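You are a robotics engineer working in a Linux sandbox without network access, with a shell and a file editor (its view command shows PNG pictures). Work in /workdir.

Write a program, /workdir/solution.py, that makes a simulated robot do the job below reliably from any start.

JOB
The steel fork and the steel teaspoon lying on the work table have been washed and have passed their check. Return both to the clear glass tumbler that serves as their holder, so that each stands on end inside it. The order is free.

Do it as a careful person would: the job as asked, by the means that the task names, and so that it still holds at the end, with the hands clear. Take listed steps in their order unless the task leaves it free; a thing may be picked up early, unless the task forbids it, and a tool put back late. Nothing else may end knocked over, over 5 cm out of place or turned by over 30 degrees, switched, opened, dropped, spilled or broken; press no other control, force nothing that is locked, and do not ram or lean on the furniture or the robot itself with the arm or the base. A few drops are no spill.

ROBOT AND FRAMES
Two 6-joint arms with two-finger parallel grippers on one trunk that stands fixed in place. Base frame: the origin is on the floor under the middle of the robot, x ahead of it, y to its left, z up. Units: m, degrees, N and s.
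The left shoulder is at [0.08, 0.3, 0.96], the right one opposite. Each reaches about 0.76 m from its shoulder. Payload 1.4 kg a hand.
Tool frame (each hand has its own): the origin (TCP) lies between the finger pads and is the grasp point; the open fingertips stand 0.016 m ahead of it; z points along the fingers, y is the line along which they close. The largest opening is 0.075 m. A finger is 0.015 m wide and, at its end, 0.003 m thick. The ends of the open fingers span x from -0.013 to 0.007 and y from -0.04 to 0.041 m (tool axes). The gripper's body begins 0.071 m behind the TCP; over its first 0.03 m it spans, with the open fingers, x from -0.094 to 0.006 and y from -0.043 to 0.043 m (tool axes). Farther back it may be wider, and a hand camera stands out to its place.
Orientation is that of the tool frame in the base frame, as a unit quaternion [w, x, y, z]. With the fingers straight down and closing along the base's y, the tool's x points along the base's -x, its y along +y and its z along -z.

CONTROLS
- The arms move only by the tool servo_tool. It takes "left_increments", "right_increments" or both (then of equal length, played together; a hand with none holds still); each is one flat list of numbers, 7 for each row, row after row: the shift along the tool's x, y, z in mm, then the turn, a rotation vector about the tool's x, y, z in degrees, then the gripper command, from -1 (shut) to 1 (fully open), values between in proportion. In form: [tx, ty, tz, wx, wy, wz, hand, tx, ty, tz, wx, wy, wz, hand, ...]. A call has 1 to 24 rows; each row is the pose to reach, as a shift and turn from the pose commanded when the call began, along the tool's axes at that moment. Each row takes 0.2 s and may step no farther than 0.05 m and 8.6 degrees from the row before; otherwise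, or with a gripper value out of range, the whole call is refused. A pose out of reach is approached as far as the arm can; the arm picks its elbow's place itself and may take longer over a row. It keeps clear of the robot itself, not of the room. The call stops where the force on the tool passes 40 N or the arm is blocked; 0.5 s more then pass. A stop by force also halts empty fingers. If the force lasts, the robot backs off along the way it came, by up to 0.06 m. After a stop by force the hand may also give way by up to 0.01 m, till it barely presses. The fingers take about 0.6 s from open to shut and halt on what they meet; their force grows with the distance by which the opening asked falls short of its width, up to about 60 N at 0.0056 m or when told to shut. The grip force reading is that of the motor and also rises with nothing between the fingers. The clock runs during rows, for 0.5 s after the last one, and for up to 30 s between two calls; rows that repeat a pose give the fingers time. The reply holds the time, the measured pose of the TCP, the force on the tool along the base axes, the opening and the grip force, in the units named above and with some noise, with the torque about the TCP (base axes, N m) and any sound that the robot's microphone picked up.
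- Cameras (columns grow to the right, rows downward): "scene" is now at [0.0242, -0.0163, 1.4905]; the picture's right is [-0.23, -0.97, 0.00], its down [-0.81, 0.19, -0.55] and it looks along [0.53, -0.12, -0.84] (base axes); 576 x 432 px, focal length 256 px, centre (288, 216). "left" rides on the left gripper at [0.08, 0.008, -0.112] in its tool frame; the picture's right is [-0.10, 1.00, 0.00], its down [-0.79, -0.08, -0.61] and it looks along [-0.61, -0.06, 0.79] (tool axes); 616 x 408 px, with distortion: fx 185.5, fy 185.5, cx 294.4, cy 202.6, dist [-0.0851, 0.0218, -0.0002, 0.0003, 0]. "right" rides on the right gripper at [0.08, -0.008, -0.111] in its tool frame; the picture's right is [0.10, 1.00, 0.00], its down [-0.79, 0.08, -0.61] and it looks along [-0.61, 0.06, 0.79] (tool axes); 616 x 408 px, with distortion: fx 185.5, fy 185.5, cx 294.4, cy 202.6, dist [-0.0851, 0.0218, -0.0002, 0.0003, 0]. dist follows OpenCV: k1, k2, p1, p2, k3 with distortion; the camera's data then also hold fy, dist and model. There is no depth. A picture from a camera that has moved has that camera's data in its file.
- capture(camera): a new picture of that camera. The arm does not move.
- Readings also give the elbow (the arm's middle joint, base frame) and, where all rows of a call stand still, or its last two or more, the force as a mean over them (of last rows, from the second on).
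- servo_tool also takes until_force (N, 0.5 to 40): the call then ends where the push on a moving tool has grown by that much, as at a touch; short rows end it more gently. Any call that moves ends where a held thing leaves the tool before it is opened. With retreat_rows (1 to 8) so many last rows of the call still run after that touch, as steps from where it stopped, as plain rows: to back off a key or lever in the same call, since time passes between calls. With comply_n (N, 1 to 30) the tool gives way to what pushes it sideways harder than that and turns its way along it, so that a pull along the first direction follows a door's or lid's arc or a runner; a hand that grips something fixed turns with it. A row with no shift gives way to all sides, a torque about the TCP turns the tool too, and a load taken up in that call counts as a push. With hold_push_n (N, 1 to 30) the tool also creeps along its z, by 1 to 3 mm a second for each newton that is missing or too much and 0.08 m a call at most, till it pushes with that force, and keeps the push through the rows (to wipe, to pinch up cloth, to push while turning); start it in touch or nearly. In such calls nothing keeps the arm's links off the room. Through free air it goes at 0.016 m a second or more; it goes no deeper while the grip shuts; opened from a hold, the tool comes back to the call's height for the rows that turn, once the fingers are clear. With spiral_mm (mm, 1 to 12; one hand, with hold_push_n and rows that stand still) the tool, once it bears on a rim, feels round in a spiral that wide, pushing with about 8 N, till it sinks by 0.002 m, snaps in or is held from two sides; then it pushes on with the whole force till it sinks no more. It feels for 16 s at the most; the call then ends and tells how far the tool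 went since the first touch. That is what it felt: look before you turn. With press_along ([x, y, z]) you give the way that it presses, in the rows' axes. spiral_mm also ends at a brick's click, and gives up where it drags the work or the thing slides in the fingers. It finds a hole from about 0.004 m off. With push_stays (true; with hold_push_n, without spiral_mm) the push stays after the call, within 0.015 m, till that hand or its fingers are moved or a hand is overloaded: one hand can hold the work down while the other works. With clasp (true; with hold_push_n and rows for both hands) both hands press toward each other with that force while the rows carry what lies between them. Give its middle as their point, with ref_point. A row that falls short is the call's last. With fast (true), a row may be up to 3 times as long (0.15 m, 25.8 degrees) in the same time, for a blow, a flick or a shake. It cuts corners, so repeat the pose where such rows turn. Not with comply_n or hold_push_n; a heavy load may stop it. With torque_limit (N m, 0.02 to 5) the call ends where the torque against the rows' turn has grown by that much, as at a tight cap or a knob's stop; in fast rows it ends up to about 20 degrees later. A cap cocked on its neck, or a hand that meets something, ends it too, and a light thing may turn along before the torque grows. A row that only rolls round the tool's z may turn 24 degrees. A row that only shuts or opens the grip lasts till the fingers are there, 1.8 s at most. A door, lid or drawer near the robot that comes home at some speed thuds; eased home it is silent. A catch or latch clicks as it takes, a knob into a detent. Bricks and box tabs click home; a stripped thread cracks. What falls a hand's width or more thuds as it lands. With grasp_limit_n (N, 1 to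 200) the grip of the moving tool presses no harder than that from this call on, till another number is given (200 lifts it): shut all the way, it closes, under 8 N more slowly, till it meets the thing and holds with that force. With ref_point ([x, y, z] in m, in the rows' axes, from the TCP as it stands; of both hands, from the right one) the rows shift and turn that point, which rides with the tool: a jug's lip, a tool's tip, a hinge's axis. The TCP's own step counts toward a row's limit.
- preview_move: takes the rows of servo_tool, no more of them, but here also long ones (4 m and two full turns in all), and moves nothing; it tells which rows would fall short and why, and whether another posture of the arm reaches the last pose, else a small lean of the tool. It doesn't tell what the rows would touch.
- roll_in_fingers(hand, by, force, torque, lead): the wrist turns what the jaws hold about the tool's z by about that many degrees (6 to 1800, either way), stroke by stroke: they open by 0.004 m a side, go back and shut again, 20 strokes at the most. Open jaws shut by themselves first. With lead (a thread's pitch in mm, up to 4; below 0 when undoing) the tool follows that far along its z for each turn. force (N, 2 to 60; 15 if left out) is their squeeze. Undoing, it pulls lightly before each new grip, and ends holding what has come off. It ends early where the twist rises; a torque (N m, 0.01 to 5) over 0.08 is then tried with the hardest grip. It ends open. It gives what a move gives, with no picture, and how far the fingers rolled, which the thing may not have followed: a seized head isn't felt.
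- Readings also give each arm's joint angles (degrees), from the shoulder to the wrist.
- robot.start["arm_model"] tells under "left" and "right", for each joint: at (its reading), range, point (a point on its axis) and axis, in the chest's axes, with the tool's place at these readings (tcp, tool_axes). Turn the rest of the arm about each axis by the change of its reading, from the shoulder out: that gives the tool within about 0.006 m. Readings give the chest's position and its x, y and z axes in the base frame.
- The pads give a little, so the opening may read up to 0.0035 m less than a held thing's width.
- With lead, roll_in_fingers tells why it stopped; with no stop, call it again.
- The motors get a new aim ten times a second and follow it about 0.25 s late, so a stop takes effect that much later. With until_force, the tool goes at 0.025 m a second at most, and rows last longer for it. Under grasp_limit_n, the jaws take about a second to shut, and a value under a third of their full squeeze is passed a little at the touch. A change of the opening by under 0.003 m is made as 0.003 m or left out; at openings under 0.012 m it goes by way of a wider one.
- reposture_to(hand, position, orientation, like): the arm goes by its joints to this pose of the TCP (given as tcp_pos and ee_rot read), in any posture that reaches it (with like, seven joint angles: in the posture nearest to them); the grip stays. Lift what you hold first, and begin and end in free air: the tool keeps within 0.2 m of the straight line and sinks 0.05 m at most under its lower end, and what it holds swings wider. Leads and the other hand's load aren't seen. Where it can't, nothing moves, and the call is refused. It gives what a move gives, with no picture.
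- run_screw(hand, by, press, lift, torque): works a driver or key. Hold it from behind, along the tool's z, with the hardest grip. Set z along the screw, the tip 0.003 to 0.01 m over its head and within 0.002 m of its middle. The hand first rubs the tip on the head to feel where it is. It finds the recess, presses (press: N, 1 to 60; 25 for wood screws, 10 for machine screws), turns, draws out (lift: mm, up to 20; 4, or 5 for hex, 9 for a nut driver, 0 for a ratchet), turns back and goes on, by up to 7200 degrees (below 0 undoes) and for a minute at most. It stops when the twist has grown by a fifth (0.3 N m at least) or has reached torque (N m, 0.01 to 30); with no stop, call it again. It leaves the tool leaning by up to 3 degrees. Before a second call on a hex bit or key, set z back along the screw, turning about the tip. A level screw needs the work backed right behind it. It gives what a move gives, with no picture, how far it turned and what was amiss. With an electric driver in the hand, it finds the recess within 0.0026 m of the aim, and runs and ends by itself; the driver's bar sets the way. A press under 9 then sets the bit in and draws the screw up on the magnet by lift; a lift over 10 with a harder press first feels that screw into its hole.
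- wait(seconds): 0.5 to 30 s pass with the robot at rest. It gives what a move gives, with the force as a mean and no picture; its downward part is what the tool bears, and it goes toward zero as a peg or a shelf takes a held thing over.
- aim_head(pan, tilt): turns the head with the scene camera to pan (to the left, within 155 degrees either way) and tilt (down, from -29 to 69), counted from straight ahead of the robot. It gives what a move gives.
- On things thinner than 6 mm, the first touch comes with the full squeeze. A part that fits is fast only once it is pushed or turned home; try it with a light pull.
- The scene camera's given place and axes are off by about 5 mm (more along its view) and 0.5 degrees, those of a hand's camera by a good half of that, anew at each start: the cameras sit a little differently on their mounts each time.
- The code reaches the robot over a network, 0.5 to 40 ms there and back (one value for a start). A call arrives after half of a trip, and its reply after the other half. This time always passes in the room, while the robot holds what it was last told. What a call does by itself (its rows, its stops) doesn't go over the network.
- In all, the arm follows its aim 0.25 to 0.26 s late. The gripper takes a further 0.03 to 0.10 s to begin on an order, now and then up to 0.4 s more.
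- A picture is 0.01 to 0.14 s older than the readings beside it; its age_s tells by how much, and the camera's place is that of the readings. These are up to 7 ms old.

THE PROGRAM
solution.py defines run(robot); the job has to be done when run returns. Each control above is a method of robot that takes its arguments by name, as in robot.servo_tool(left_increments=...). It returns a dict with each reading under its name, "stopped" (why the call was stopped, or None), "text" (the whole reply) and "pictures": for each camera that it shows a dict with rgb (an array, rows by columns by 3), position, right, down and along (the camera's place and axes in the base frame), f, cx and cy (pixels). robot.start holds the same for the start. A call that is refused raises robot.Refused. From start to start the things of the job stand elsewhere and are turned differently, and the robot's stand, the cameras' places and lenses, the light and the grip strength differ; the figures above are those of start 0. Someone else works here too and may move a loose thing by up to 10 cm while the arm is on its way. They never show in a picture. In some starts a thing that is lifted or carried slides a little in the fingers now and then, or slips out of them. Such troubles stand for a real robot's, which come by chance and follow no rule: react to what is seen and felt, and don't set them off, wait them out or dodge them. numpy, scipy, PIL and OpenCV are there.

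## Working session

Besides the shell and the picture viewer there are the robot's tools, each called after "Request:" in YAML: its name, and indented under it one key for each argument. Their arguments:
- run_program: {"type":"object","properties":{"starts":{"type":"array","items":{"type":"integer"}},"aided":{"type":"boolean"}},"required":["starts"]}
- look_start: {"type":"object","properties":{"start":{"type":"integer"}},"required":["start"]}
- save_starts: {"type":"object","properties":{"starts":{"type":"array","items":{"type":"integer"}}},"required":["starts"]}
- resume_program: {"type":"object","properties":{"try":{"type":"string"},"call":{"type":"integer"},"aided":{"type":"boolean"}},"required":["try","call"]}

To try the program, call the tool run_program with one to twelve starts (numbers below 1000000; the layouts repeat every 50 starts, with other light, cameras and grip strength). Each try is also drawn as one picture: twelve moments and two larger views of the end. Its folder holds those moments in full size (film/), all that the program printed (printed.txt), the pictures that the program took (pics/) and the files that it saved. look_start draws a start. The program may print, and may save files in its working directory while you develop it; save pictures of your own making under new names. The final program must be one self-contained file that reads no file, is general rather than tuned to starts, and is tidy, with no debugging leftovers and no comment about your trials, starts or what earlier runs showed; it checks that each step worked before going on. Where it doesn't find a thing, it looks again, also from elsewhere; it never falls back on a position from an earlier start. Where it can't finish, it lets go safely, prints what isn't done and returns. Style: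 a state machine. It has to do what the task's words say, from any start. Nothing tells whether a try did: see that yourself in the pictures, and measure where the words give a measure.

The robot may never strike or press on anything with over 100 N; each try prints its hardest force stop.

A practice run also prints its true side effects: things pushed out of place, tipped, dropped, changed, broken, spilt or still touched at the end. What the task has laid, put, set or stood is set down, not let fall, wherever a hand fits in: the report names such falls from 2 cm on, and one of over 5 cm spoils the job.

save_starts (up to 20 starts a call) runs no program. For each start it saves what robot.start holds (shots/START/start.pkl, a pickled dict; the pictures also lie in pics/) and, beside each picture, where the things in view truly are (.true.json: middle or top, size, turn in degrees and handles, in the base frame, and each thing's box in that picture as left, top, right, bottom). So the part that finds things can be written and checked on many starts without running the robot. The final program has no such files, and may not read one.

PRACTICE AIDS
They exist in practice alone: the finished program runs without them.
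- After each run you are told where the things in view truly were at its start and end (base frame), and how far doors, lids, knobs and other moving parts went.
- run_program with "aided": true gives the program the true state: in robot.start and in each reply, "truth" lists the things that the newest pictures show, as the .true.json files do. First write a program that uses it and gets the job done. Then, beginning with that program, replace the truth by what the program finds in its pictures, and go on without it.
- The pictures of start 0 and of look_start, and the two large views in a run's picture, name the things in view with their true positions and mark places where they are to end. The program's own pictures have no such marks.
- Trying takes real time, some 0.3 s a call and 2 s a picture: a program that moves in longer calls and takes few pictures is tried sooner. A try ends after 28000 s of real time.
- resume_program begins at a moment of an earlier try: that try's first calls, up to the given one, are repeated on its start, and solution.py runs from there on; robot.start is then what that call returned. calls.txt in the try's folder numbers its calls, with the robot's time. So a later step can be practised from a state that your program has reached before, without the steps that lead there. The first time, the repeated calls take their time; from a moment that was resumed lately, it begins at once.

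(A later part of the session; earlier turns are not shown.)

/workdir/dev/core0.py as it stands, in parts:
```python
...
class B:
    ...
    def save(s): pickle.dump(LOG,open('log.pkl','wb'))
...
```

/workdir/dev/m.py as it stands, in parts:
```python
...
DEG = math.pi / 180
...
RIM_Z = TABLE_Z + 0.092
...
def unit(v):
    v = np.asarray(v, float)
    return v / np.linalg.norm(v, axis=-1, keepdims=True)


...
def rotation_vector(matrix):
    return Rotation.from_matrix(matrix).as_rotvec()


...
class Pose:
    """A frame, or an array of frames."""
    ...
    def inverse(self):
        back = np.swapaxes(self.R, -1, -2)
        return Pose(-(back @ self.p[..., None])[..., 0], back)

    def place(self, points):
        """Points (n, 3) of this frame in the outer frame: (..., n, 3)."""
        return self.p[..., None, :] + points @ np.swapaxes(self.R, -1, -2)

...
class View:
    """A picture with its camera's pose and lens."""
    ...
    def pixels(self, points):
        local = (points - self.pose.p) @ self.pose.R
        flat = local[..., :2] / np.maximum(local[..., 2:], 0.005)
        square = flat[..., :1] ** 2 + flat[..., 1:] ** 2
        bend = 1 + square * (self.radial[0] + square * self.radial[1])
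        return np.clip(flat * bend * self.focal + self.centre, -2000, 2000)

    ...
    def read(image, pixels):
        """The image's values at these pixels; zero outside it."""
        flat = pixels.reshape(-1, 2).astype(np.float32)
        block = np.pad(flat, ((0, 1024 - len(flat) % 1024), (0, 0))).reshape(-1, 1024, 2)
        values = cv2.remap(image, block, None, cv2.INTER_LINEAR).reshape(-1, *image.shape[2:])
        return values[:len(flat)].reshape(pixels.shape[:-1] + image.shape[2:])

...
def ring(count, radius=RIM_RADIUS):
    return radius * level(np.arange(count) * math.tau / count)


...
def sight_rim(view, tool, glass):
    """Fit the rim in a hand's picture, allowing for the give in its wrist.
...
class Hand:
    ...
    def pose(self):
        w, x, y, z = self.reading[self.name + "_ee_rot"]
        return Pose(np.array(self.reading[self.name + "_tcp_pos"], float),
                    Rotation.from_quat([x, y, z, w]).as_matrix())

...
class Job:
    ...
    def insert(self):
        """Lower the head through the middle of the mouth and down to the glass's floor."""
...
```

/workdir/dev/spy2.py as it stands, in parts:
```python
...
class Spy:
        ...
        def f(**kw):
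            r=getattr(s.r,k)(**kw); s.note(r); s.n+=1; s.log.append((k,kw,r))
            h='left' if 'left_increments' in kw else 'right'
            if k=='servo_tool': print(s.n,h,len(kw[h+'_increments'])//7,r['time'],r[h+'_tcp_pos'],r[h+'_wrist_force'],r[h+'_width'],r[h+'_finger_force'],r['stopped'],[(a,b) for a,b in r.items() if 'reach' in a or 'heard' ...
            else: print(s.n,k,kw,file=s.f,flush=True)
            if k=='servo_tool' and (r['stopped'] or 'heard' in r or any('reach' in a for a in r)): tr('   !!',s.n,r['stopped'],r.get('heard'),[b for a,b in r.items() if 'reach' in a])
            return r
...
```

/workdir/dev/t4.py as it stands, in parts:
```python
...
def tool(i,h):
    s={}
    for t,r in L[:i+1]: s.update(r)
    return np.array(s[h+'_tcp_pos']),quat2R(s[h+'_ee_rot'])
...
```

Request:
resume_program:
  try: "050_start433"
  call: 77
  aided: true

```text
start 433: the program ran to its end; ended at 144 s after 0 calls; force stops 0; side effects: fork is still touched; fork does not stay where it was left; picture: runs/051_start433/film.png
truly, at the start (base frame, m): fork middle [0.563, 0.193, 0.911], turned -102.0 degrees; tumbler top [0.749, -0.029, 0.912], turned 178.0 degrees; teaspoon middle [0.459, -0.237, 0.907], turned -157.0 degrees; cutlery drawer middle [0.556, 0.077, 0.768], slid to 0.0 (shut 0.0, open 0.34); utensil drawer middle [0.556, -0.5, 0.768], slid to 0.0 (shut 0.0, open 0.34)
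truly, at the end (base frame, m): fork middle [0.72, -0.017, 1.06], turned 16.0 degrees; tumbler top [0.749, -0.029, 0.913], turned 178.0 degrees; teaspoon middle [0.759, -0.023, 0.968], turned -164.0 degrees; tumbler middle [0.748, -0.028, 0.947], turned 178.0 degrees; red checked tea towel middle [0.84, 0.256, 0.901], its own corners [[0.602, 0.324, 0.901], [0.604, 0.319, 0.903], [1.061, 0.34, 0.903], [1.063, 0.342, 0.901]], 54% lying open; cutlery drawer middle [0.556, 0.077, 0.768], slid to 0.0 (shut 0.0, open 0.34); wire clamp bow middle [0.792, -0.367, 1.021], slid to 0.0015 (shut 0.0, open 0.009); wire clamp lever middle [0.791, -0.363, 0.982], turned to -0.0 degrees (shut 0.0, open 155.0); wooden jar lid middle [0.8, -0.4, 1.021], turned to -0.0 degrees (shut 0.0, open 125.0); clip-top mustard jar middle [0.8, -0.399, 0.957], turned -76.0 degrees; utensil drawer middle [0.556, -0.5, 0.768], slid to 0.0 (shut 0.0, open 0.34)
truly, parts that move: cutlery drawer slides from 0 (shut) to 340 (open) mm: 0 at the start, 0 to 0 on the way, 0 at the end; utensil drawer slides from 0 (shut) to 340 (open) mm: 0 at the start, 0 to 0 on the way, 0 at the end; wire clamp lever turns from 0 (shut) to 155 (open) degrees: -0 at the start, -0 to -0 on the way, -0 at the end; wire clamp bow slides from 0 (shut) to 9 (open) mm: 1.5 at the start, 1.5 to 1.5 on the way, 1.5 at the end; wooden jar lid turns from 0 (shut) to 125 (open) degrees: -0 at the start, -0 to -0 on the way, -0 at the end
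{'left_tcp_pos': [0.7441, -0.0136, 1.0581], 'left_ee_rot': [0.81, 0.12, 0.546, -0.177], 'left_wrist_force': [-2.8, 1.2, 1.4], 'left_width': 0.0024}
{'name': 'fork', 'centre': [0.72, -0.017, 1.06], 'yaw': 16.0, 'tilt': 95, 'foot_top_z': [0.962, 1.159]}
{'name': 'tumbler', 'top': [0.749, -0.029, 0.913], 'yaw': 178.0}
{'name': 'teaspoon', 'centre': [0.759, -0.023, 0.968], 'yaw': -164.0, 'tilt': 55, 'foot_top_z': [0.907, 1.03]}
{'name': 'tumbler', 'centre': [0.748, -0.028, 0.947], 'yaw': 178.0, 'tilt': 2, 'foot_top_z': [0.899, 0.994]}
```

Request:
resume_program:
  try: "050_start433"
  call: 80
  aided: true

```text
start 433: the program ran to its end; ended at 149 s after 0 calls; force stops 0; side effects: fork is still touched; picture: runs/052_start433/film.png
truly, at the start (base frame, m): fork middle [0.563, 0.193, 0.911], turned -102.0 degrees; tumbler top [0.749, -0.029, 0.912], turned 178.0 degrees; teaspoon middle [0.459, -0.237, 0.907], turned -157.0 degrees; cutlery drawer middle [0.556, 0.077, 0.768], slid to 0.0 (shut 0.0, open 0.34); utensil drawer middle [0.556, -0.5, 0.768], slid to 0.0 (shut 0.0, open 0.34)
truly, at the end (base frame, m): fork middle [0.728, -0.021, 1.029], turned 100.0 degrees; tumbler top [0.743, -0.024, 0.912], turned -179.0 degrees; teaspoon middle [0.757, -0.018, 0.969], turned -158.0 degrees; tumbler middle [0.743, -0.024, 0.946], turned -179.0 degrees; red checked tea towel middle [0.84, 0.256, 0.901], its own corners [[0.602, 0.324, 0.901], [0.604, 0.319, 0.903], [1.061, 0.34, 0.903], [1.063, 0.342, 0.901]], 54% lying open; cutlery drawer middle [0.556, 0.077, 0.768], slid to 0.0 (shut 0.0, open 0.34); wire clamp bow middle [0.792, -0.367, 1.021], slid to 0.0015 (shut 0.0, open 0.009); wire clamp lever middle [0.791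, -0.363, 0.982], turned to -0.0 degrees (shut 0.0, open 155.0); wooden jar lid middle [0.8, -0.4, 1.021], turned to -0.0 degrees (shut 0.0, open 125.0); clip-top mustard jar middle [0.8, -0.399, 0.957], turned -76.0 degrees; utensil drawer middle [0.556, -0.5, 0.768], slid to 0.0 (shut 0.0, open 0.34); burlap cloth middle [0.814, -0.421, 0.901], its own corners [[0.617, -0.314, 0.901], [0.767, -0.641, 0.901], [1.012, -0.528, 0.901], [0.865, -0.2, 0.901]], 100% lying open
truly, parts that move: cutlery drawer slides from 0 (shut) to 340 (open) mm: 0 at the start, 0 to 0 on the way, 0 at the end; utensil drawer slides from 0 (shut) to 340 (open) mm: 0 at the start, 0 to 0 on the way, 0 at the end; wire clamp bow slides from 0 (shut) to 9 (open) mm: 1.5 at the start, 1.5 to 1.5 on the way, 1.5 at the end; wire clamp lever turns from 0 (shut) to 155 (open) degrees: -0 at the start, -0 to -0 on the way, -0 at the end; wooden jar lid turns from 0 (shut) to 125 (open) degrees: -0 at the start, -0 to -0 on the way, -0 at the end
{'left_tcp_pos': [0.753, -0.0216, 1.0292], 'left_ee_rot': [0.76, 0.134, 0.615, -0.162], 'left_wrist_force': [-1.0, 1.0, -0.2], 'left_width': 0.0024}
{'name': 'fork', 'centre': [0.728, -0.021, 1.029], 'yaw': 100.0, 'tilt': 95, 'foot_top_z': [0.93, 1.128]}
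{'name': 'tumbler', 'top': [0.743, -0.024, 0.912], 'yaw': -179.0}
{'name': 'teaspoon', 'centre': [0.757, -0.018, 0.969], 'yaw': -158.0, 'tilt': 61, 'foot_top_z': [0.904, 1.034]}
{'name': 'tumbler', 'centre': [0.743, -0.024, 0.946], 'yaw': -179.0, 'tilt': 0, 'foot_top_z': [0.9, 0.992]}
```

Request:
resume_program:
  try: "050_start433"
  call: 83
  aided: true

```text
start 433: the program ran to its end; ended at 154 s after 0 calls; force stops 0; side effects: fork is still touched; picture: runs/053_start433/film.png
truly, at the start (base frame, m): fork middle [0.563, 0.193, 0.911], turned -102.0 degrees; tumbler top [0.749, -0.029, 0.912], turned 178.0 degrees; teaspoon middle [0.459, -0.237, 0.907], turned -157.0 degrees; cutlery drawer middle [0.556, 0.077, 0.768], slid to 0.0 (shut 0.0, open 0.34); utensil drawer middle [0.556, -0.5, 0.768], slid to 0.0 (shut 0.0, open 0.34)
truly, at the end (base frame, m): fork middle [0.729, -0.012, 1.01], turned 108.0 degrees; tumbler top [0.736, -0.022, 0.912], turned -178.0 degrees; teaspoon middle [0.749, -0.019, 0.968], turned -153.0 degrees; tumbler middle [0.736, -0.022, 0.946], turned -178.0 degrees; red checked tea towel middle [0.84, 0.256, 0.901], its own corners [[0.602, 0.324, 0.901], [0.604, 0.319, 0.903], [1.061, 0.34, 0.903], [1.063, 0.342, 0.901]], 54% lying open; cutlery drawer middle [0.556, 0.077, 0.768], slid to 0.0 (shut 0.0, open 0.34); wire clamp bow middle [0.792, -0.367, 1.021], slid to 0.0015 (shut 0.0, open 0.009); wire clamp lever middle [0.791, -0.363, 0.982], turned to -0.0 degrees (shut 0.0, open 155.0); wooden jar lid middle [0.8, -0.4, 1.021], turned to -0.0 degrees (shut 0.0, open 125.0); clip-top mustard jar middle [0.8, -0.399, 0.957], turned -76.0 degrees; utensil drawer middle [0.556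, -0.5, 0.768], slid to 0.0 (shut 0.0, open 0.34); burlap cloth middle [0.814, -0.421, 0.901], its own corners [[0.617, -0.314, 0.901], [0.767, -0.641, 0.901], [1.012, -0.528, 0.901], [0.865, -0.2, 0.901]], 100% lying open
truly, parts that move: cutlery drawer slides from 0 (shut) to 340 (open) mm: 0 at the start, 0 to 0 on the way, 0 at the end; utensil drawer slides from 0 (shut) to 340 (open) mm: 0 at the start, 0 to 0 on the way, 0 at the end; wire clamp bow slides from 0 (shut) to 9 (open) mm: 1.5 at the start, 1.5 to 1.5 on the way, 1.5 at the end; wire clamp lever turns from 0 (shut) to 155 (open) degrees: -0 at the start, -0 to -0 on the way, -0 at the end; wooden jar lid turns from 0 (shut) to 125 (open) degrees: -0 at the start, -0 to -0 on the way, -0 at the end
{'left_tcp_pos': [0.7566, -0.0234, 1.0195], 'left_ee_rot': [0.741, 0.139, 0.638, -0.157], 'left_wrist_force': [-5.2, 2.8, -0.2], 'left_width': 0.0243}
{'name': 'fork', 'centre': [0.729, -0.012, 1.01], 'yaw': 108.0, 'tilt': 92, 'foot_top_z': [0.912, 1.109]}
{'name': 'tumbler', 'top': [0.736, -0.022, 0.912], 'yaw': -178.0}
{'name': 'teaspoon', 'centre': [0.749, -0.019, 0.968], 'yaw': -153.0, 'tilt': 54, 'foot_top_z': [0.906, 1.029]}
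{'name': 'tumbler', 'centre': [0.736, -0.022, 0.946], 'yaw': -178.0, 'tilt': 0, 'foot_top_z': [0.9, 0.992]}
```

```bash
cd /workdir; cp dev/final_050.py solution.py
```

```text
(no output)
```

```bash
cd /workdir; cat > dev/t_sight.py <<'E'
import sys,json,glob,numpy as np
from PIL import Image,ImageDraw
sys.path.insert(0,'dev'); from m import *
np.set_printoptions(precision=4,suppress=True)
def load(f):
    d=json.load(open(f[:-4]+'.json')); d['rgb']=np.array(Image.open(f).convert('RGB')); return d
run=sys.argv[1]; side=sys.argv[2]; glass=np.array([float(sys.argv[3]),float(sys.argv[4]),RIM_Z])
s=1 if side=='left' else -1
Rc=Rotation.from_matrix(np.c_[[-0.10*s,1,0],[-0.79,-0.08*s,-0.61],[-0.61,-0.06*s,0.79]]).as_matrix()
C=Pose(np.array([0.08,0.008*s,-0.112]),Rc); ims=[]
for n in sys.argv[5:]:
    d=load(f'{run}/pics/{n}_{side}.png'); v=View(d); tool=v.pose@C.inverse()
    give,rim,sc=sight_rim(v,tool,glass)
    print(n,'tool',tool.p,tool.R[:,2],'give',rotation_vector(give.R)/DEG,'rim',rim,round(float(sc),2))
    im=Image.fromarray(d['rgb']).resize((1232,816),Image.BICUBIC); D=ImageDraw.Draw(im)
    for p in v.pixels((tool@give.inverse()@tool.inverse()).place(rim+ring(16))): D.ellipse([2*p[0]-1,2*p[1]-1,2*p[0]+3,2*p[1]+3],fill='red')
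    ims.append(im.crop((216,0,1016,500)))
W=Image.new('RGB',(800*len(ims),500))
for i,im in enumerate(ims): W.paste(im,(800*i,0))
W.save('dev/v2.png')
E
python dev/t_sight.py runs/050_start433 left 0.7449 -0.0188 081 088
```

```text
081 tool [0.5638 0.2223 0.9129] [ 0.1934  0.1968 -0.9612] give [4.8 1.8 0. ] rim [ 0.7449 -0.0188  0.992 ] 0.0
088 tool [ 0.6155 -0.0521  1.114 ] [ 0.7754 -0.5328 -0.3389] give [-2.05  -6.375 -1.4  ] rim [ 0.7714 -0.0242  0.992 ] 0.55
```

View /workdir/dev/v2.png

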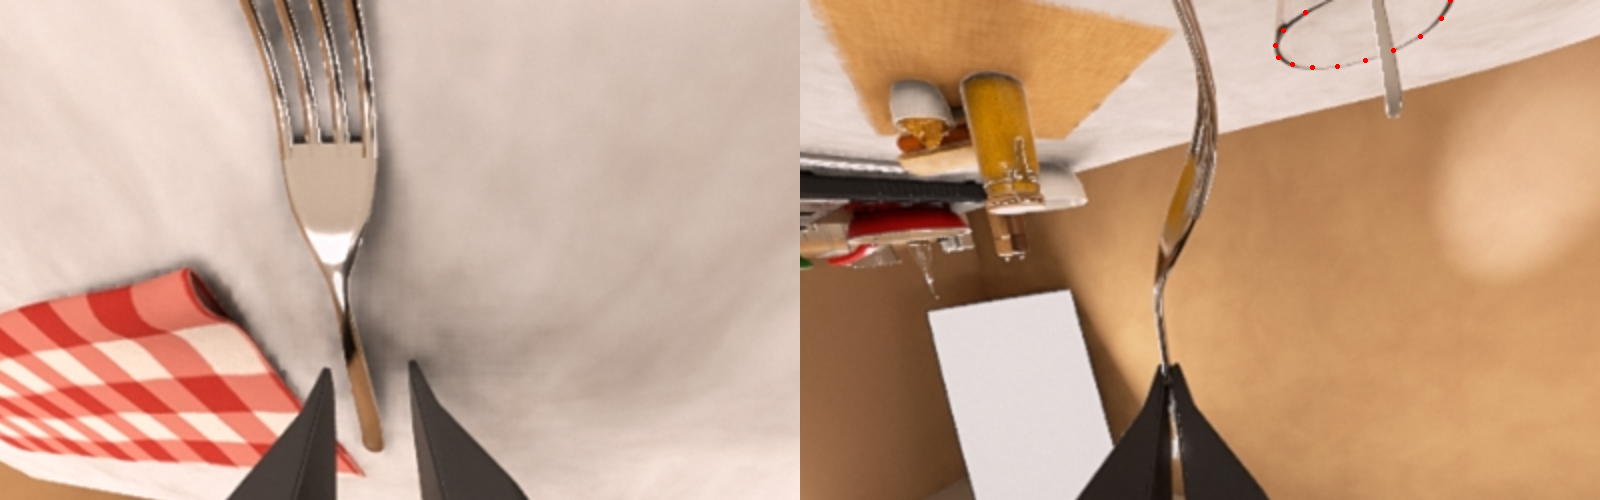

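```bash
cd /workdir; cat > dev/t_swing.py <<'E'
import sys,glob,re,pickle,numpy as np
sys.path.insert(0,'dev'); from m import *
for d in ['022_start83','022_start95','023_start83','024_start53','024_start88','025_start83','027_start203','031_start222','039_start230','043_start246']:
    L=[x for x in pickle.load(open('runs/'+d+'/log.pkl','rb')) if x[0]!='mark']; T={}; out=[]
    for n,(k,kw,r) in enumerate(L):
        seen=set()
        for t in r.get('truth',[]):
            if 'centre' in t: T[t['name']]=t; seen.add(t['name'])
        if k!='servo_tool': continue
        h='left' if 'left_increments' in kw else 'right'; w=r[h+'_width']
        if not 0.001<w<0.0035:
            if out: print(d,' '.join(out[:9])); out=[]
            continue
        q=r[h+'_ee_rot']; R=Rotation.from_quat(q[1:]+q[:1]).as_matrix(); p=np.array(r[h+'_tcp_pos'])
        nm=min(('fork','teaspoon'),key=lambda a:np.linalg.norm(T[a]['centre']-p)); t=T[nm]
        if nm not in seen: continue
        v=unit(np.array(t['centre'])-t['handles'][0]); loc=v@R
        if not out: out.append(f'{nm[0]}{h[0]}@{n}')
        out.append(f"[p{-np.arcsin(R[2,2])/DEG:.0f} in{np.arctan2(loc[2],abs(loc[0]))/DEG:.0f} s{np.arcsin(loc[1])/DEG:.0f} dn{-np.arcsin(v[2])/DEG:.0f}]")
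E
python dev/t_swing.py; grep -h "sight_rim" runs/0*_start83/trace.txt runs/0*_start133/trace.txt runs/0*_start233/trace.txt | cut -c7-60 | tr '\n' ';'
```

```text
022_start83 tr@26 [p70 in-23 s8 dn-3] [p23 in-25 s9 dn41] [p-10 in-27 s7 dn72] [p-10 in-24 s6 dn75] [p-9 in-26 s7 dn72] [p-8 in-24 s7 dn72] [p-4 in-28 s9 dn65] [p-2 in-24 s9 dn66]
022_start83 fl@68 [p74 in-20 s-2 dn-6] [p20 in-15 s-4 dn55] [p21 in-15 s-4 dn54] [p-18 in-12 s-2 dn84] [p-18 in-14 s-3 dn85] [p-17 in-14 s-1 dn87] [p-16 in-13 s-1 dn87] [p-16 in-15 s-2 dn88]
022_start83 fl@153 [p68 in-24 s-3 dn-4] [p69 in-27 s-1 dn-6] [p23 in-19 s-2 dn48] [p23 in-21 s-4 dn46] [p-23 in-19 s-3 dn85] [p-23 in-22 s-2 dn88] [p-23 in-20 s-2 dn85] [p-27 in-20 s-3 dn83]
022_start83 fl@217 [p68 in-24 s-1 dn-4] [p69 in-26 s-2 dn-6] [p22 in-20 s-1 dn48] [p23 in-21 s-4 dn46] [p-23 in-19 s-2 dn85] [p-23 in-19 s-3 dn85] [p-23 in-20 s-3 dn85] [p-26 in-21 s-2 dn84]
022_start83 fl@311 [p80 in-4 s-1 dn-4] [p81 in14 s-5 dn13] [p81 in-2 s-3 dn-2] [p81 in-4 s-3 dn-4] [p81 in-4 s-3 dn-4] [p81 in-4 s-3 dn-4] [p81 in-4 s-3 dn-4] [p80 in-3 s-5 dn-4]
022_start83 fr@332 [p69 in-23 s-2 dn-2] [p70 in-22 s-2 dn-2] [p25 in-22 s-1 dn43] [p-18 in-16 s-3 dn87] [p-17 in-19 s-4 dn86] [p-17 in-20 s-3 dn85] [p-16 in-20 s-3 dn85] [p-14 in-17 s-1 dn87]
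022_start95 fr@16 [p46 in23 s1 dn-6] [p47 in24 s1 dn-4] [p60 in24 s1 dn-6] [p61 in27 s1 dn-2] [p60 in27 s1 dn-2] [p60 in28 s1 dn-2] [p60 in28 s1 dn-2]
022_start95 fl@82 [p81 in-5 s-0 dn-4] [p82 in-4 s-1 dn-4] [p27 in-5 s1 dn58] [p0 in-3 s0 dn87] [p0 in-3 s1 dn87] [p0 in-4 s2 dn85] [p2 in-4 s1 dn84] [p2 in-2 s2 dn85]
023_start83 tr@24 [p-8 in-14 s-7 dn81] [p-8 in-15 s-10 dn78] [p-7 in-18 s-11 dn74] [p-6 in-14 s-10 dn78] [p-3 in-17 s-11 dn72] [p-1 in-14 s-8 dn74] [p2 in-18 s-8 dn69] [p2 in-16 s-10 dn70]
023_start83 fl@64 [p74 in-18 s-0 dn-4] [p75 in-17 s-0 dn-4]
023_start83 fl@114 [p67 in-25 s-4 dn-4] [p67 in-25 s-3 dn-4] [p20 in-24 s-4 dn45] [p27 in-24 s-2 dn39] [p-19 in-13 s-5 dn83]
024_start53 tr@21 [p68 in-7 s-10 dn-3] [p70 in-8 s-12 dn-3] [p70 in-10 s-10 dn-6] [p69 in-10 s-7 dn-6] [p69 in-8 s-11 dn-3] [p69 in-7 s-8 dn-3]
024_start53 tr@46 [p33 in-10 s-9 dn46] [p10 in-12 s-11 dn65] [p10 in-12 s-11 dn65] [p10 in-12 s-11 dn65] [p9 in-12 s-10 dn67] [p9 in-12 s-10 dn67] [p9 in-12 s-10 dn67] [p9 in-12 s-10 dn67]
024_start88 fl@13 [p58 in-5 s-5 dn-6] [p60 in-4 s-7 dn-8] [p87 in-5 s-3 dn-4] [p87 in-8 s-3 dn-6] [p86 in-3 s-4 dn-2] [p86 in-3 s-4 dn-2]
024_start88 fl@70 [p89 in-2 s-5 dn-2] [p90 in-4 s-3 dn-4] [p34 in-4 s-3 dn52] [p4 in-4 s-4 dn82] [p4 in-3 s-4 dn82] [p5 in-2 s-4 dn82] [p6 in-5 s-3 dn79] [p7 in-3 s-3 dn80]
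025_start83 fl@90 [p79 in-6 s-3 dn-6] [p81 in-6 s-3 dn-6] [p81 in-8 s-2 dn-8] [p80 in-6 s-1 dn-6] [p80 in-8 s-4 dn-8] [p80 in-5 s-4 dn-6] [p80 in-5 s-4 dn-6] [p79 in-3 s-3 dn-4]
025_start83 fr@111 [p70 in-22 s-3 dn-2] [p70 in-22 s-1 dn-2] [p24 in-19 s-3 dn47] [p4 in-17 s-3 dn68] [p-20 in-18 s-1 dn88] [p-19 in-18 s-1 dn88] [p-18 in-18 s-0 dn90] [p-17 in-18 s-2 dn88]
027_start203 tr@16 [p69 in-10 s-11 dn-6] [p70 in13 s-7 dn15] [p70 in10 s-7 dn12] [p69 in6 s-9 dn9] [p68 in3 s-9 dn6] [p68 in1 s-7 dn3] [p68 in-4 s-10 dn-0] [p68 in-7 s-10 dn-3]
027_start203 tr@81 [p61 in5 s6 dn22] [p34 in3 s7 dn59] [p14 in4 s8 dn78] [p18 in5 s9 dn74] [p18 in8 s9 dn77] [p19 in5 s7 dn75] [p19 in6 s7 dn75] [p20 in7 s10 dn74]
031_start222 tr@16 [p79 in-14 s-10 dn-6] [p80 in-14 s-10 dn-6] [p54 in-15 s-8 dn15] [p25 in-16 s-10 dn48] [p16 in-16 s-10 dn56] [p6 in-16 s-10 dn67] [p6 in-19 s-9 dn63] [p6 in-18 s-9 dn63]
039_start230 tr@18 [p74 in-21 s-8 dn-6] [p74 in-21 s-11 dn-6] [p23 in-20 s-8 dn46] [p-12 in-19 s-10 dn78] [p-12 in-19 s-10 dn78] [p-12 in-22 s-9 dn76] [p-12 in-22 s-9 dn77] [p-8 in-21 s-8 dn75]
043_start246 tr@41 [p74 in-21 s8 dn-6] [p74 in-22 s10 dn-6]
043_start246 tr@59 [p37 in-53 s4 dn-0] [p39 in-51 s5 dn-0] [p39 in-54 s7 dn-3] [p38 in-53 s8 dn-0] [p37 in-53 s5 dn-0]
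sight_rim 0.79 give [0.7 3.9 1. ] glass [-8 -2];sight_rim 0.72 give [ 1.9 -8.9  0.8] glass [ 14 -20];sight_rim 0.67 give [0.1 3.2 0.8] glass [-7  0];sight_rim 0.71 give [ 1.5 -6.2  1.4] glass [  8 -16];sight_rim 0.72 give [-0.  3.  0.] glass [-7  0];sight_rim 0.73 give [ 2.2 -7.   2.2] glass [ 10 -18];sight_rim 0.66 give [0.2 3.3 0. ] glass [-8 -1];sight_rim 0.70 give [ 1.6 -6.1  1.2] glass [  4 -15];sight_rim 0.70 give [ 0.   2.9 -0.4] glass [-7 -1];sight_rim 0.72 give [ 1.9 -9.5  0.4] glass [ 16 -21];sight_rim 0.65 give [0.2 3.2 0.6] glass [-6  0];sight_rim 0.73 give [ 1.6 -5.9  0.4] glass [  4 -15];sight_rim 0.68 give [ 0.   3.  -0.2] glass [-7 -1];sight_rim 0.44 give [ 1.8 -9.2 -4.8] glass [-17  -4];sight_rim 0.66 give [0.1 3.1 0.4] glass [-6  1];sight_rim 0.66 give [ 1.6 -6.8  2. ] glass [  6 -16];sight_rim 0.70 give [0.  2.9 0. ] glass [-7  0];sight_rim 0.72 give [ 2.  -8.8  1.4] glass [ 13 -19];sight_rim 0.65 give [0.2 3.2 0.6] glass [-7  0];sight_rim 0.64 give [ 1.6 -8.1  1.4] glass [ 12 -18];sight_rim 0.70 give [0.  2.9 0. ] glass [-8  0];sight_rim 0.45 give [ 1.6 -9.3 -4.8] glass [-10  -7];sight_rim 0.65 give [0.2 3.3 1.4] glass [-7  0];sight_rim 0.68 give [ 1.6 -6.2  1.2] glass [  7 -16];sight_rim 0.72 give [0.1 3.  0. ] glass [-8 -1];sight_rim 0.73 give [ 2.  -8.8  1.4] glass [ 12 -19];sight_rim 0.64 give [0.2 2.2 0.4] glass [-3  1];sight_rim 0.70 give [ 1.6 -6.2  2.4] glass [  9 -17];sight_rim 0.71 give [ 0.1  2.9 -1. ] glass [-6  0];sight_rim 0.77 give [0.7 3.9 1.2] glass [-8 -2];sight_rim 0.45 give [ 1.4 -5.7  0.8] glass [ 14 -11];sight_rim 0.66 give [ 5.2 -6.2  1.6] glass [  5 -23];sight_rim 0.28 give [ 1.8 -8.4  1.8] glass [-4 -6];sight_rim 0.66 give [ 4.9 -5.5  1.6] glass [  6 -24];sight_rim 0.38 give [ 1.9 -6.6  2. ] glass [-2 -6];sight_rim 0.61 give [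 5.3 -5.7  2.8] glass [  5 -22];sight_rim 0.11 give [-0.2 -8.3 -1.4] glass [-21   0];sight_rim 0.62 give [0.1 3.  0.2] glass [-6  0];sight_rim 0.70 give [ 1.5 -7.1  1.4] glass [  9 -16];sight_rim 0.65 give [0.1 3.  1.2] glass [-7  0];sight_rim 0.62 give [0.2 4.  1.2] glass [-5 -3];sight_rim 0.77 give [0.7 3.9 0.8] glass [-8 -3];sight_rim 0.51 give [ 0.7 -6.2 -0.2] glass [ 19 -11];sight_rim 0.73 give [ 2.  -5.4  3.2] glass [ 16 -15];sight_rim 0.74 give [0.8 3.6 1.6] glass [-6 -2];sight_rim 0.68 give [-0.5  4.5  0.2] glass [-10  -1];sight_rim 0.48 give [ 1.8 -8.9 -0.2] glass [  9 -16];sight_rim 0.61 give [0.1 3.2 0.4] glass [-9  0];sight_rim 0.46 give [ 1.  -7.  -1.2] glass [ 12 -17];sight_rim 0.61 give [-0.1  3.  -1.4] glass [-7  1];sight_rim 0.87 give [0.2 4.8 0.2] glass [-16  -3];sight_rim 0.80 give [-0.4  4.5 -0.2] glass [-13  -4];sight_rim 0.67 give [2.9 4.8 1.6] glass [ -2 -10];sight_rim 0.61 give [1.7 5.1 0.6] glass [ -2 -12];
```

```bash
cd /workdir; sed -n 1,200p dev/spy2.py | grep -n "true-model" -B14 -A3 | cut -c1-220 | head -50; cat > dev/t_give.py <<'E'
import sys,glob,re,pickle,numpy as np
sys.path.insert(0,'dev'); from m import *
np.set_printoptions(precision=2,suppress=True,linewidth=200)
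rows=[]
for d in sorted(glob.glob('runs/0[2-4]*')):
    try: t=open(d+'/trace.txt').read(); L=[x for x in pickle.load(open(d+'/log.pkl','rb')) if x[0]!='mark']
    except: continue
    for m in re.finditer(r'look (left|right) call (\d+)[^\n]*\n +sight_rim (\S+) give \[(.*?)\] glass \[(.*?)\]\ninsert call \d+ t \d+ gap (\S+) true-model\S+ \[(.*?)\] z \[(\S+), (\S+)\][^\n]*\n +look scene call (\d+) true-model\S+ \[(.*?)\]',t):
        h=m[1]; f=lambda s:np.array(s.split(),float)
        def pitch(n):
            for k in range(n,0,-1):
                r=L[k][2]
                if L[k][0]=='servo_tool': q=r[h+'_ee_rot']; return -np.arcsin(Rotation.from_quat(q[1:]+q[:1]).as_matrix()[2,2])/DEG
        rows.append((int(d.split('start')[1]),h=='left',float(m[3]),*f(m[4]),*f(m[5]),float(m[6]),*f(m[7]),*f(m[11]),pitch(int(m[2])),pitch(int(m[10]))))
A=np.array(rows,float); np.save('dev/give.npy',A); print(A.shape)
st,left,sc,gx,gy,gz,dx,dy,gap,a0,l0,u0,a1,l1,u1,p0,p1=A.T
print('gy hist',np.histogram(gy,[-10,-6,-3,0,2,4,6,10]))
ok=gap>4
for lo,hi in((-10,-4),(-4,0),(0,2),(2,3.5),(3.5,5),(5,10)):
    for nm,k in(('flat',ok),('edge',~ok)):
        s=(gy>=lo)&(gy<hi)&k
        if s.sum(): print(lo,hi,nm,s.sum(),'sight',A[s,9:12].mean(0),'above',A[s,12:15].mean(0),'sd',A[s,12:15].std(0),'dp',(p0-p1)[s].mean().round(),sorted(set((st[s]%50).astype(int).tolist())) if s.sum()<12 else '')
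X=np.c_[np.ones(len(A)),gy,gy*(p0-p1)/30,(p0-p1)/30,gx]
for nm,y in(('ahead',a1),('left',l1),('up',u1)):
    c,*_=np.linalg.lstsq(X[ok],y[ok],rcond=None); print(nm,c,'sd',y[ok].std().round(1),'->',(y-X@c)[ok].std().round(1))
E
python dev/t_give.py
```

```text
33-    def perr(sh,pose):
34-        t=T.get(sh.name); c=pose.place(np.array([[0,0,0.011 if sh is FORK else 0.007]]))[0]
35-        return f"at {c} hd {azimuth_of(pose.R[:,0])/DEG:.0f}"+(f" err {mm(c-t['centre'])} yaw {t['yaw']} tilt {t['tilt']} z {t['foot_top_z']}" if t else '')
36-    for n in('find_lying','find_near','find_standing'):
37-        _wrap(Tabletop,n,lambda r,a,t,n=n: tr(f"      {n} {a[1].name}{'' if a[1] in PIECES else '/edge' if a[1].bends_mm else '/down'} {r[1]:.2f} {perr(a[1],r[0])}"))
38-    _wrap(None,'find_rim',lambda r,a,t: tr(f"      find_rim {r[1]:.2f} {mm(r[0]-tg())[:2]}"))
39-    _wrap(None,'sight_rim',lambda r,a,t: tr(f"      sight_rim {r[2]:.2f} give {(rotation_vector(r[0].R)/DEG).round(1)} glass {mm(r[1]-tg())[:2]}"))
40-    _wrap(None,'plan_grasp',lambda r,a,t: r and tr(f"      grasp {r[0].hand.name} z {r[0].tool.R[:,2].round(2)} x {r[0].tool.R[:,0].round(2)} st {r[0].station:.3f} awk {r[0].awkwardness:.1f} lay",None if r[1] is None 
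41-    if 'pre' in globals(): pre(R)
42-    J=Job(R)
43-    def rel():
44-        if J.hold is None or J.shape.name not in T: return ''
45-        c=J.hand.pose.place(J.hold.points(np.array([[0,0,0.011 if J.shape is FORK else 0.007]])))[0]; t=T[J.shape.name]
46-        a=level(azimuth_of(J.glass-J.hand.base)); e=(t['centre']-tg())-(c-J.glass)
47:        return f"true-model(ahead,left,up) {mm([e@a,np.cross(a,e)[2],e[2]])} z {t['foot_top_z']} tilt {t['tilt']} lag {J.hand.lag*1000:.0f}"
48-    look=J.look
49-    def look2(camera):
50-        h=J.hold
(215, 17)
gy hist (array([ 1,  6, 86, 41, 45, 27,  9]), array([-10,  -6,  -3,   0,   2,   4,   6,  10]))
-10 -4 flat 2 sight [ 0.  -1.  -0.5] above [ 2.   1.  -2.5] sd [1.  5.  3.5] dp 30.0 [35, 39]
-10 -4 edge 3 sight [-13.33 -16.33  -5.  ] above [-11.   -12.    -0.67] sd [0.82 0.82 3.3 ] dp 43.0 [33]
-4 0 flat 85 sight [-2.54  0.21  0.29] above [-3.21  0.13  1.4 ] sd [4.46 4.28 4.24] dp 27.0 
-4 0 edge 3 sight [ 0.33  1.33 -3.67] above [ 0.67  1.   -1.33] sd [5.25 4.55 0.94] dp 22.0 [3, 45]
0 2 flat 39 sight [-0.56 -0.21 -0.72] above [-1.49 -0.56  0.46] sd [3.77 4.41 2.66] dp 31.0 
0 2 edge 2 sight [-4. -2. -2.] above [-4.5  1.5 -2. ] sd [1.5 1.5 2. ] dp 27.0 [22, 30]
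2 3.5 flat 32 sight [-3.09 -0.22 -1.09] above [-4.25 -0.69 -0.19] sd [3.27 4.07 2.48] dp 31.0 
3.5 5 flat 28 sight [-0.43  0.18 -3.79] above [-0.79 -0.29 -1.54] sd [3.93 4.76 3.22] dp 33.0 
3.5 5 edge 4 sight [ 3.   -2.   -6.75] above [ 4.75 -1.25 -4.25] sd [2.77 3.03 3.27] dp 37.0 [33, 38]
5 10 flat 17 sight [ 2.47  1.47 -4.24] above [ 0.88  1.59 -1.12] sd [5.56 5.8  2.95] dp 37.0 
ahead [-3.85  0.07  0.17  1.28  0.09] sd 4.5 -> 4.4
left [ 1.99  0.82 -0.69 -2.   -0.74] sd 4.5 -> 4.4
up [-0.28 -0.04 -0.3   0.97 -0.5 ] sd 3.7 -> 3.5
```

```bash
cd /workdir; md5sum solution.py dev/final_050.py
```

```text
406d74a80364f30784b09299ecbfa20d  solution.py
406d74a80364f30784b09299ecbfa20d  dev/final_050.py
```

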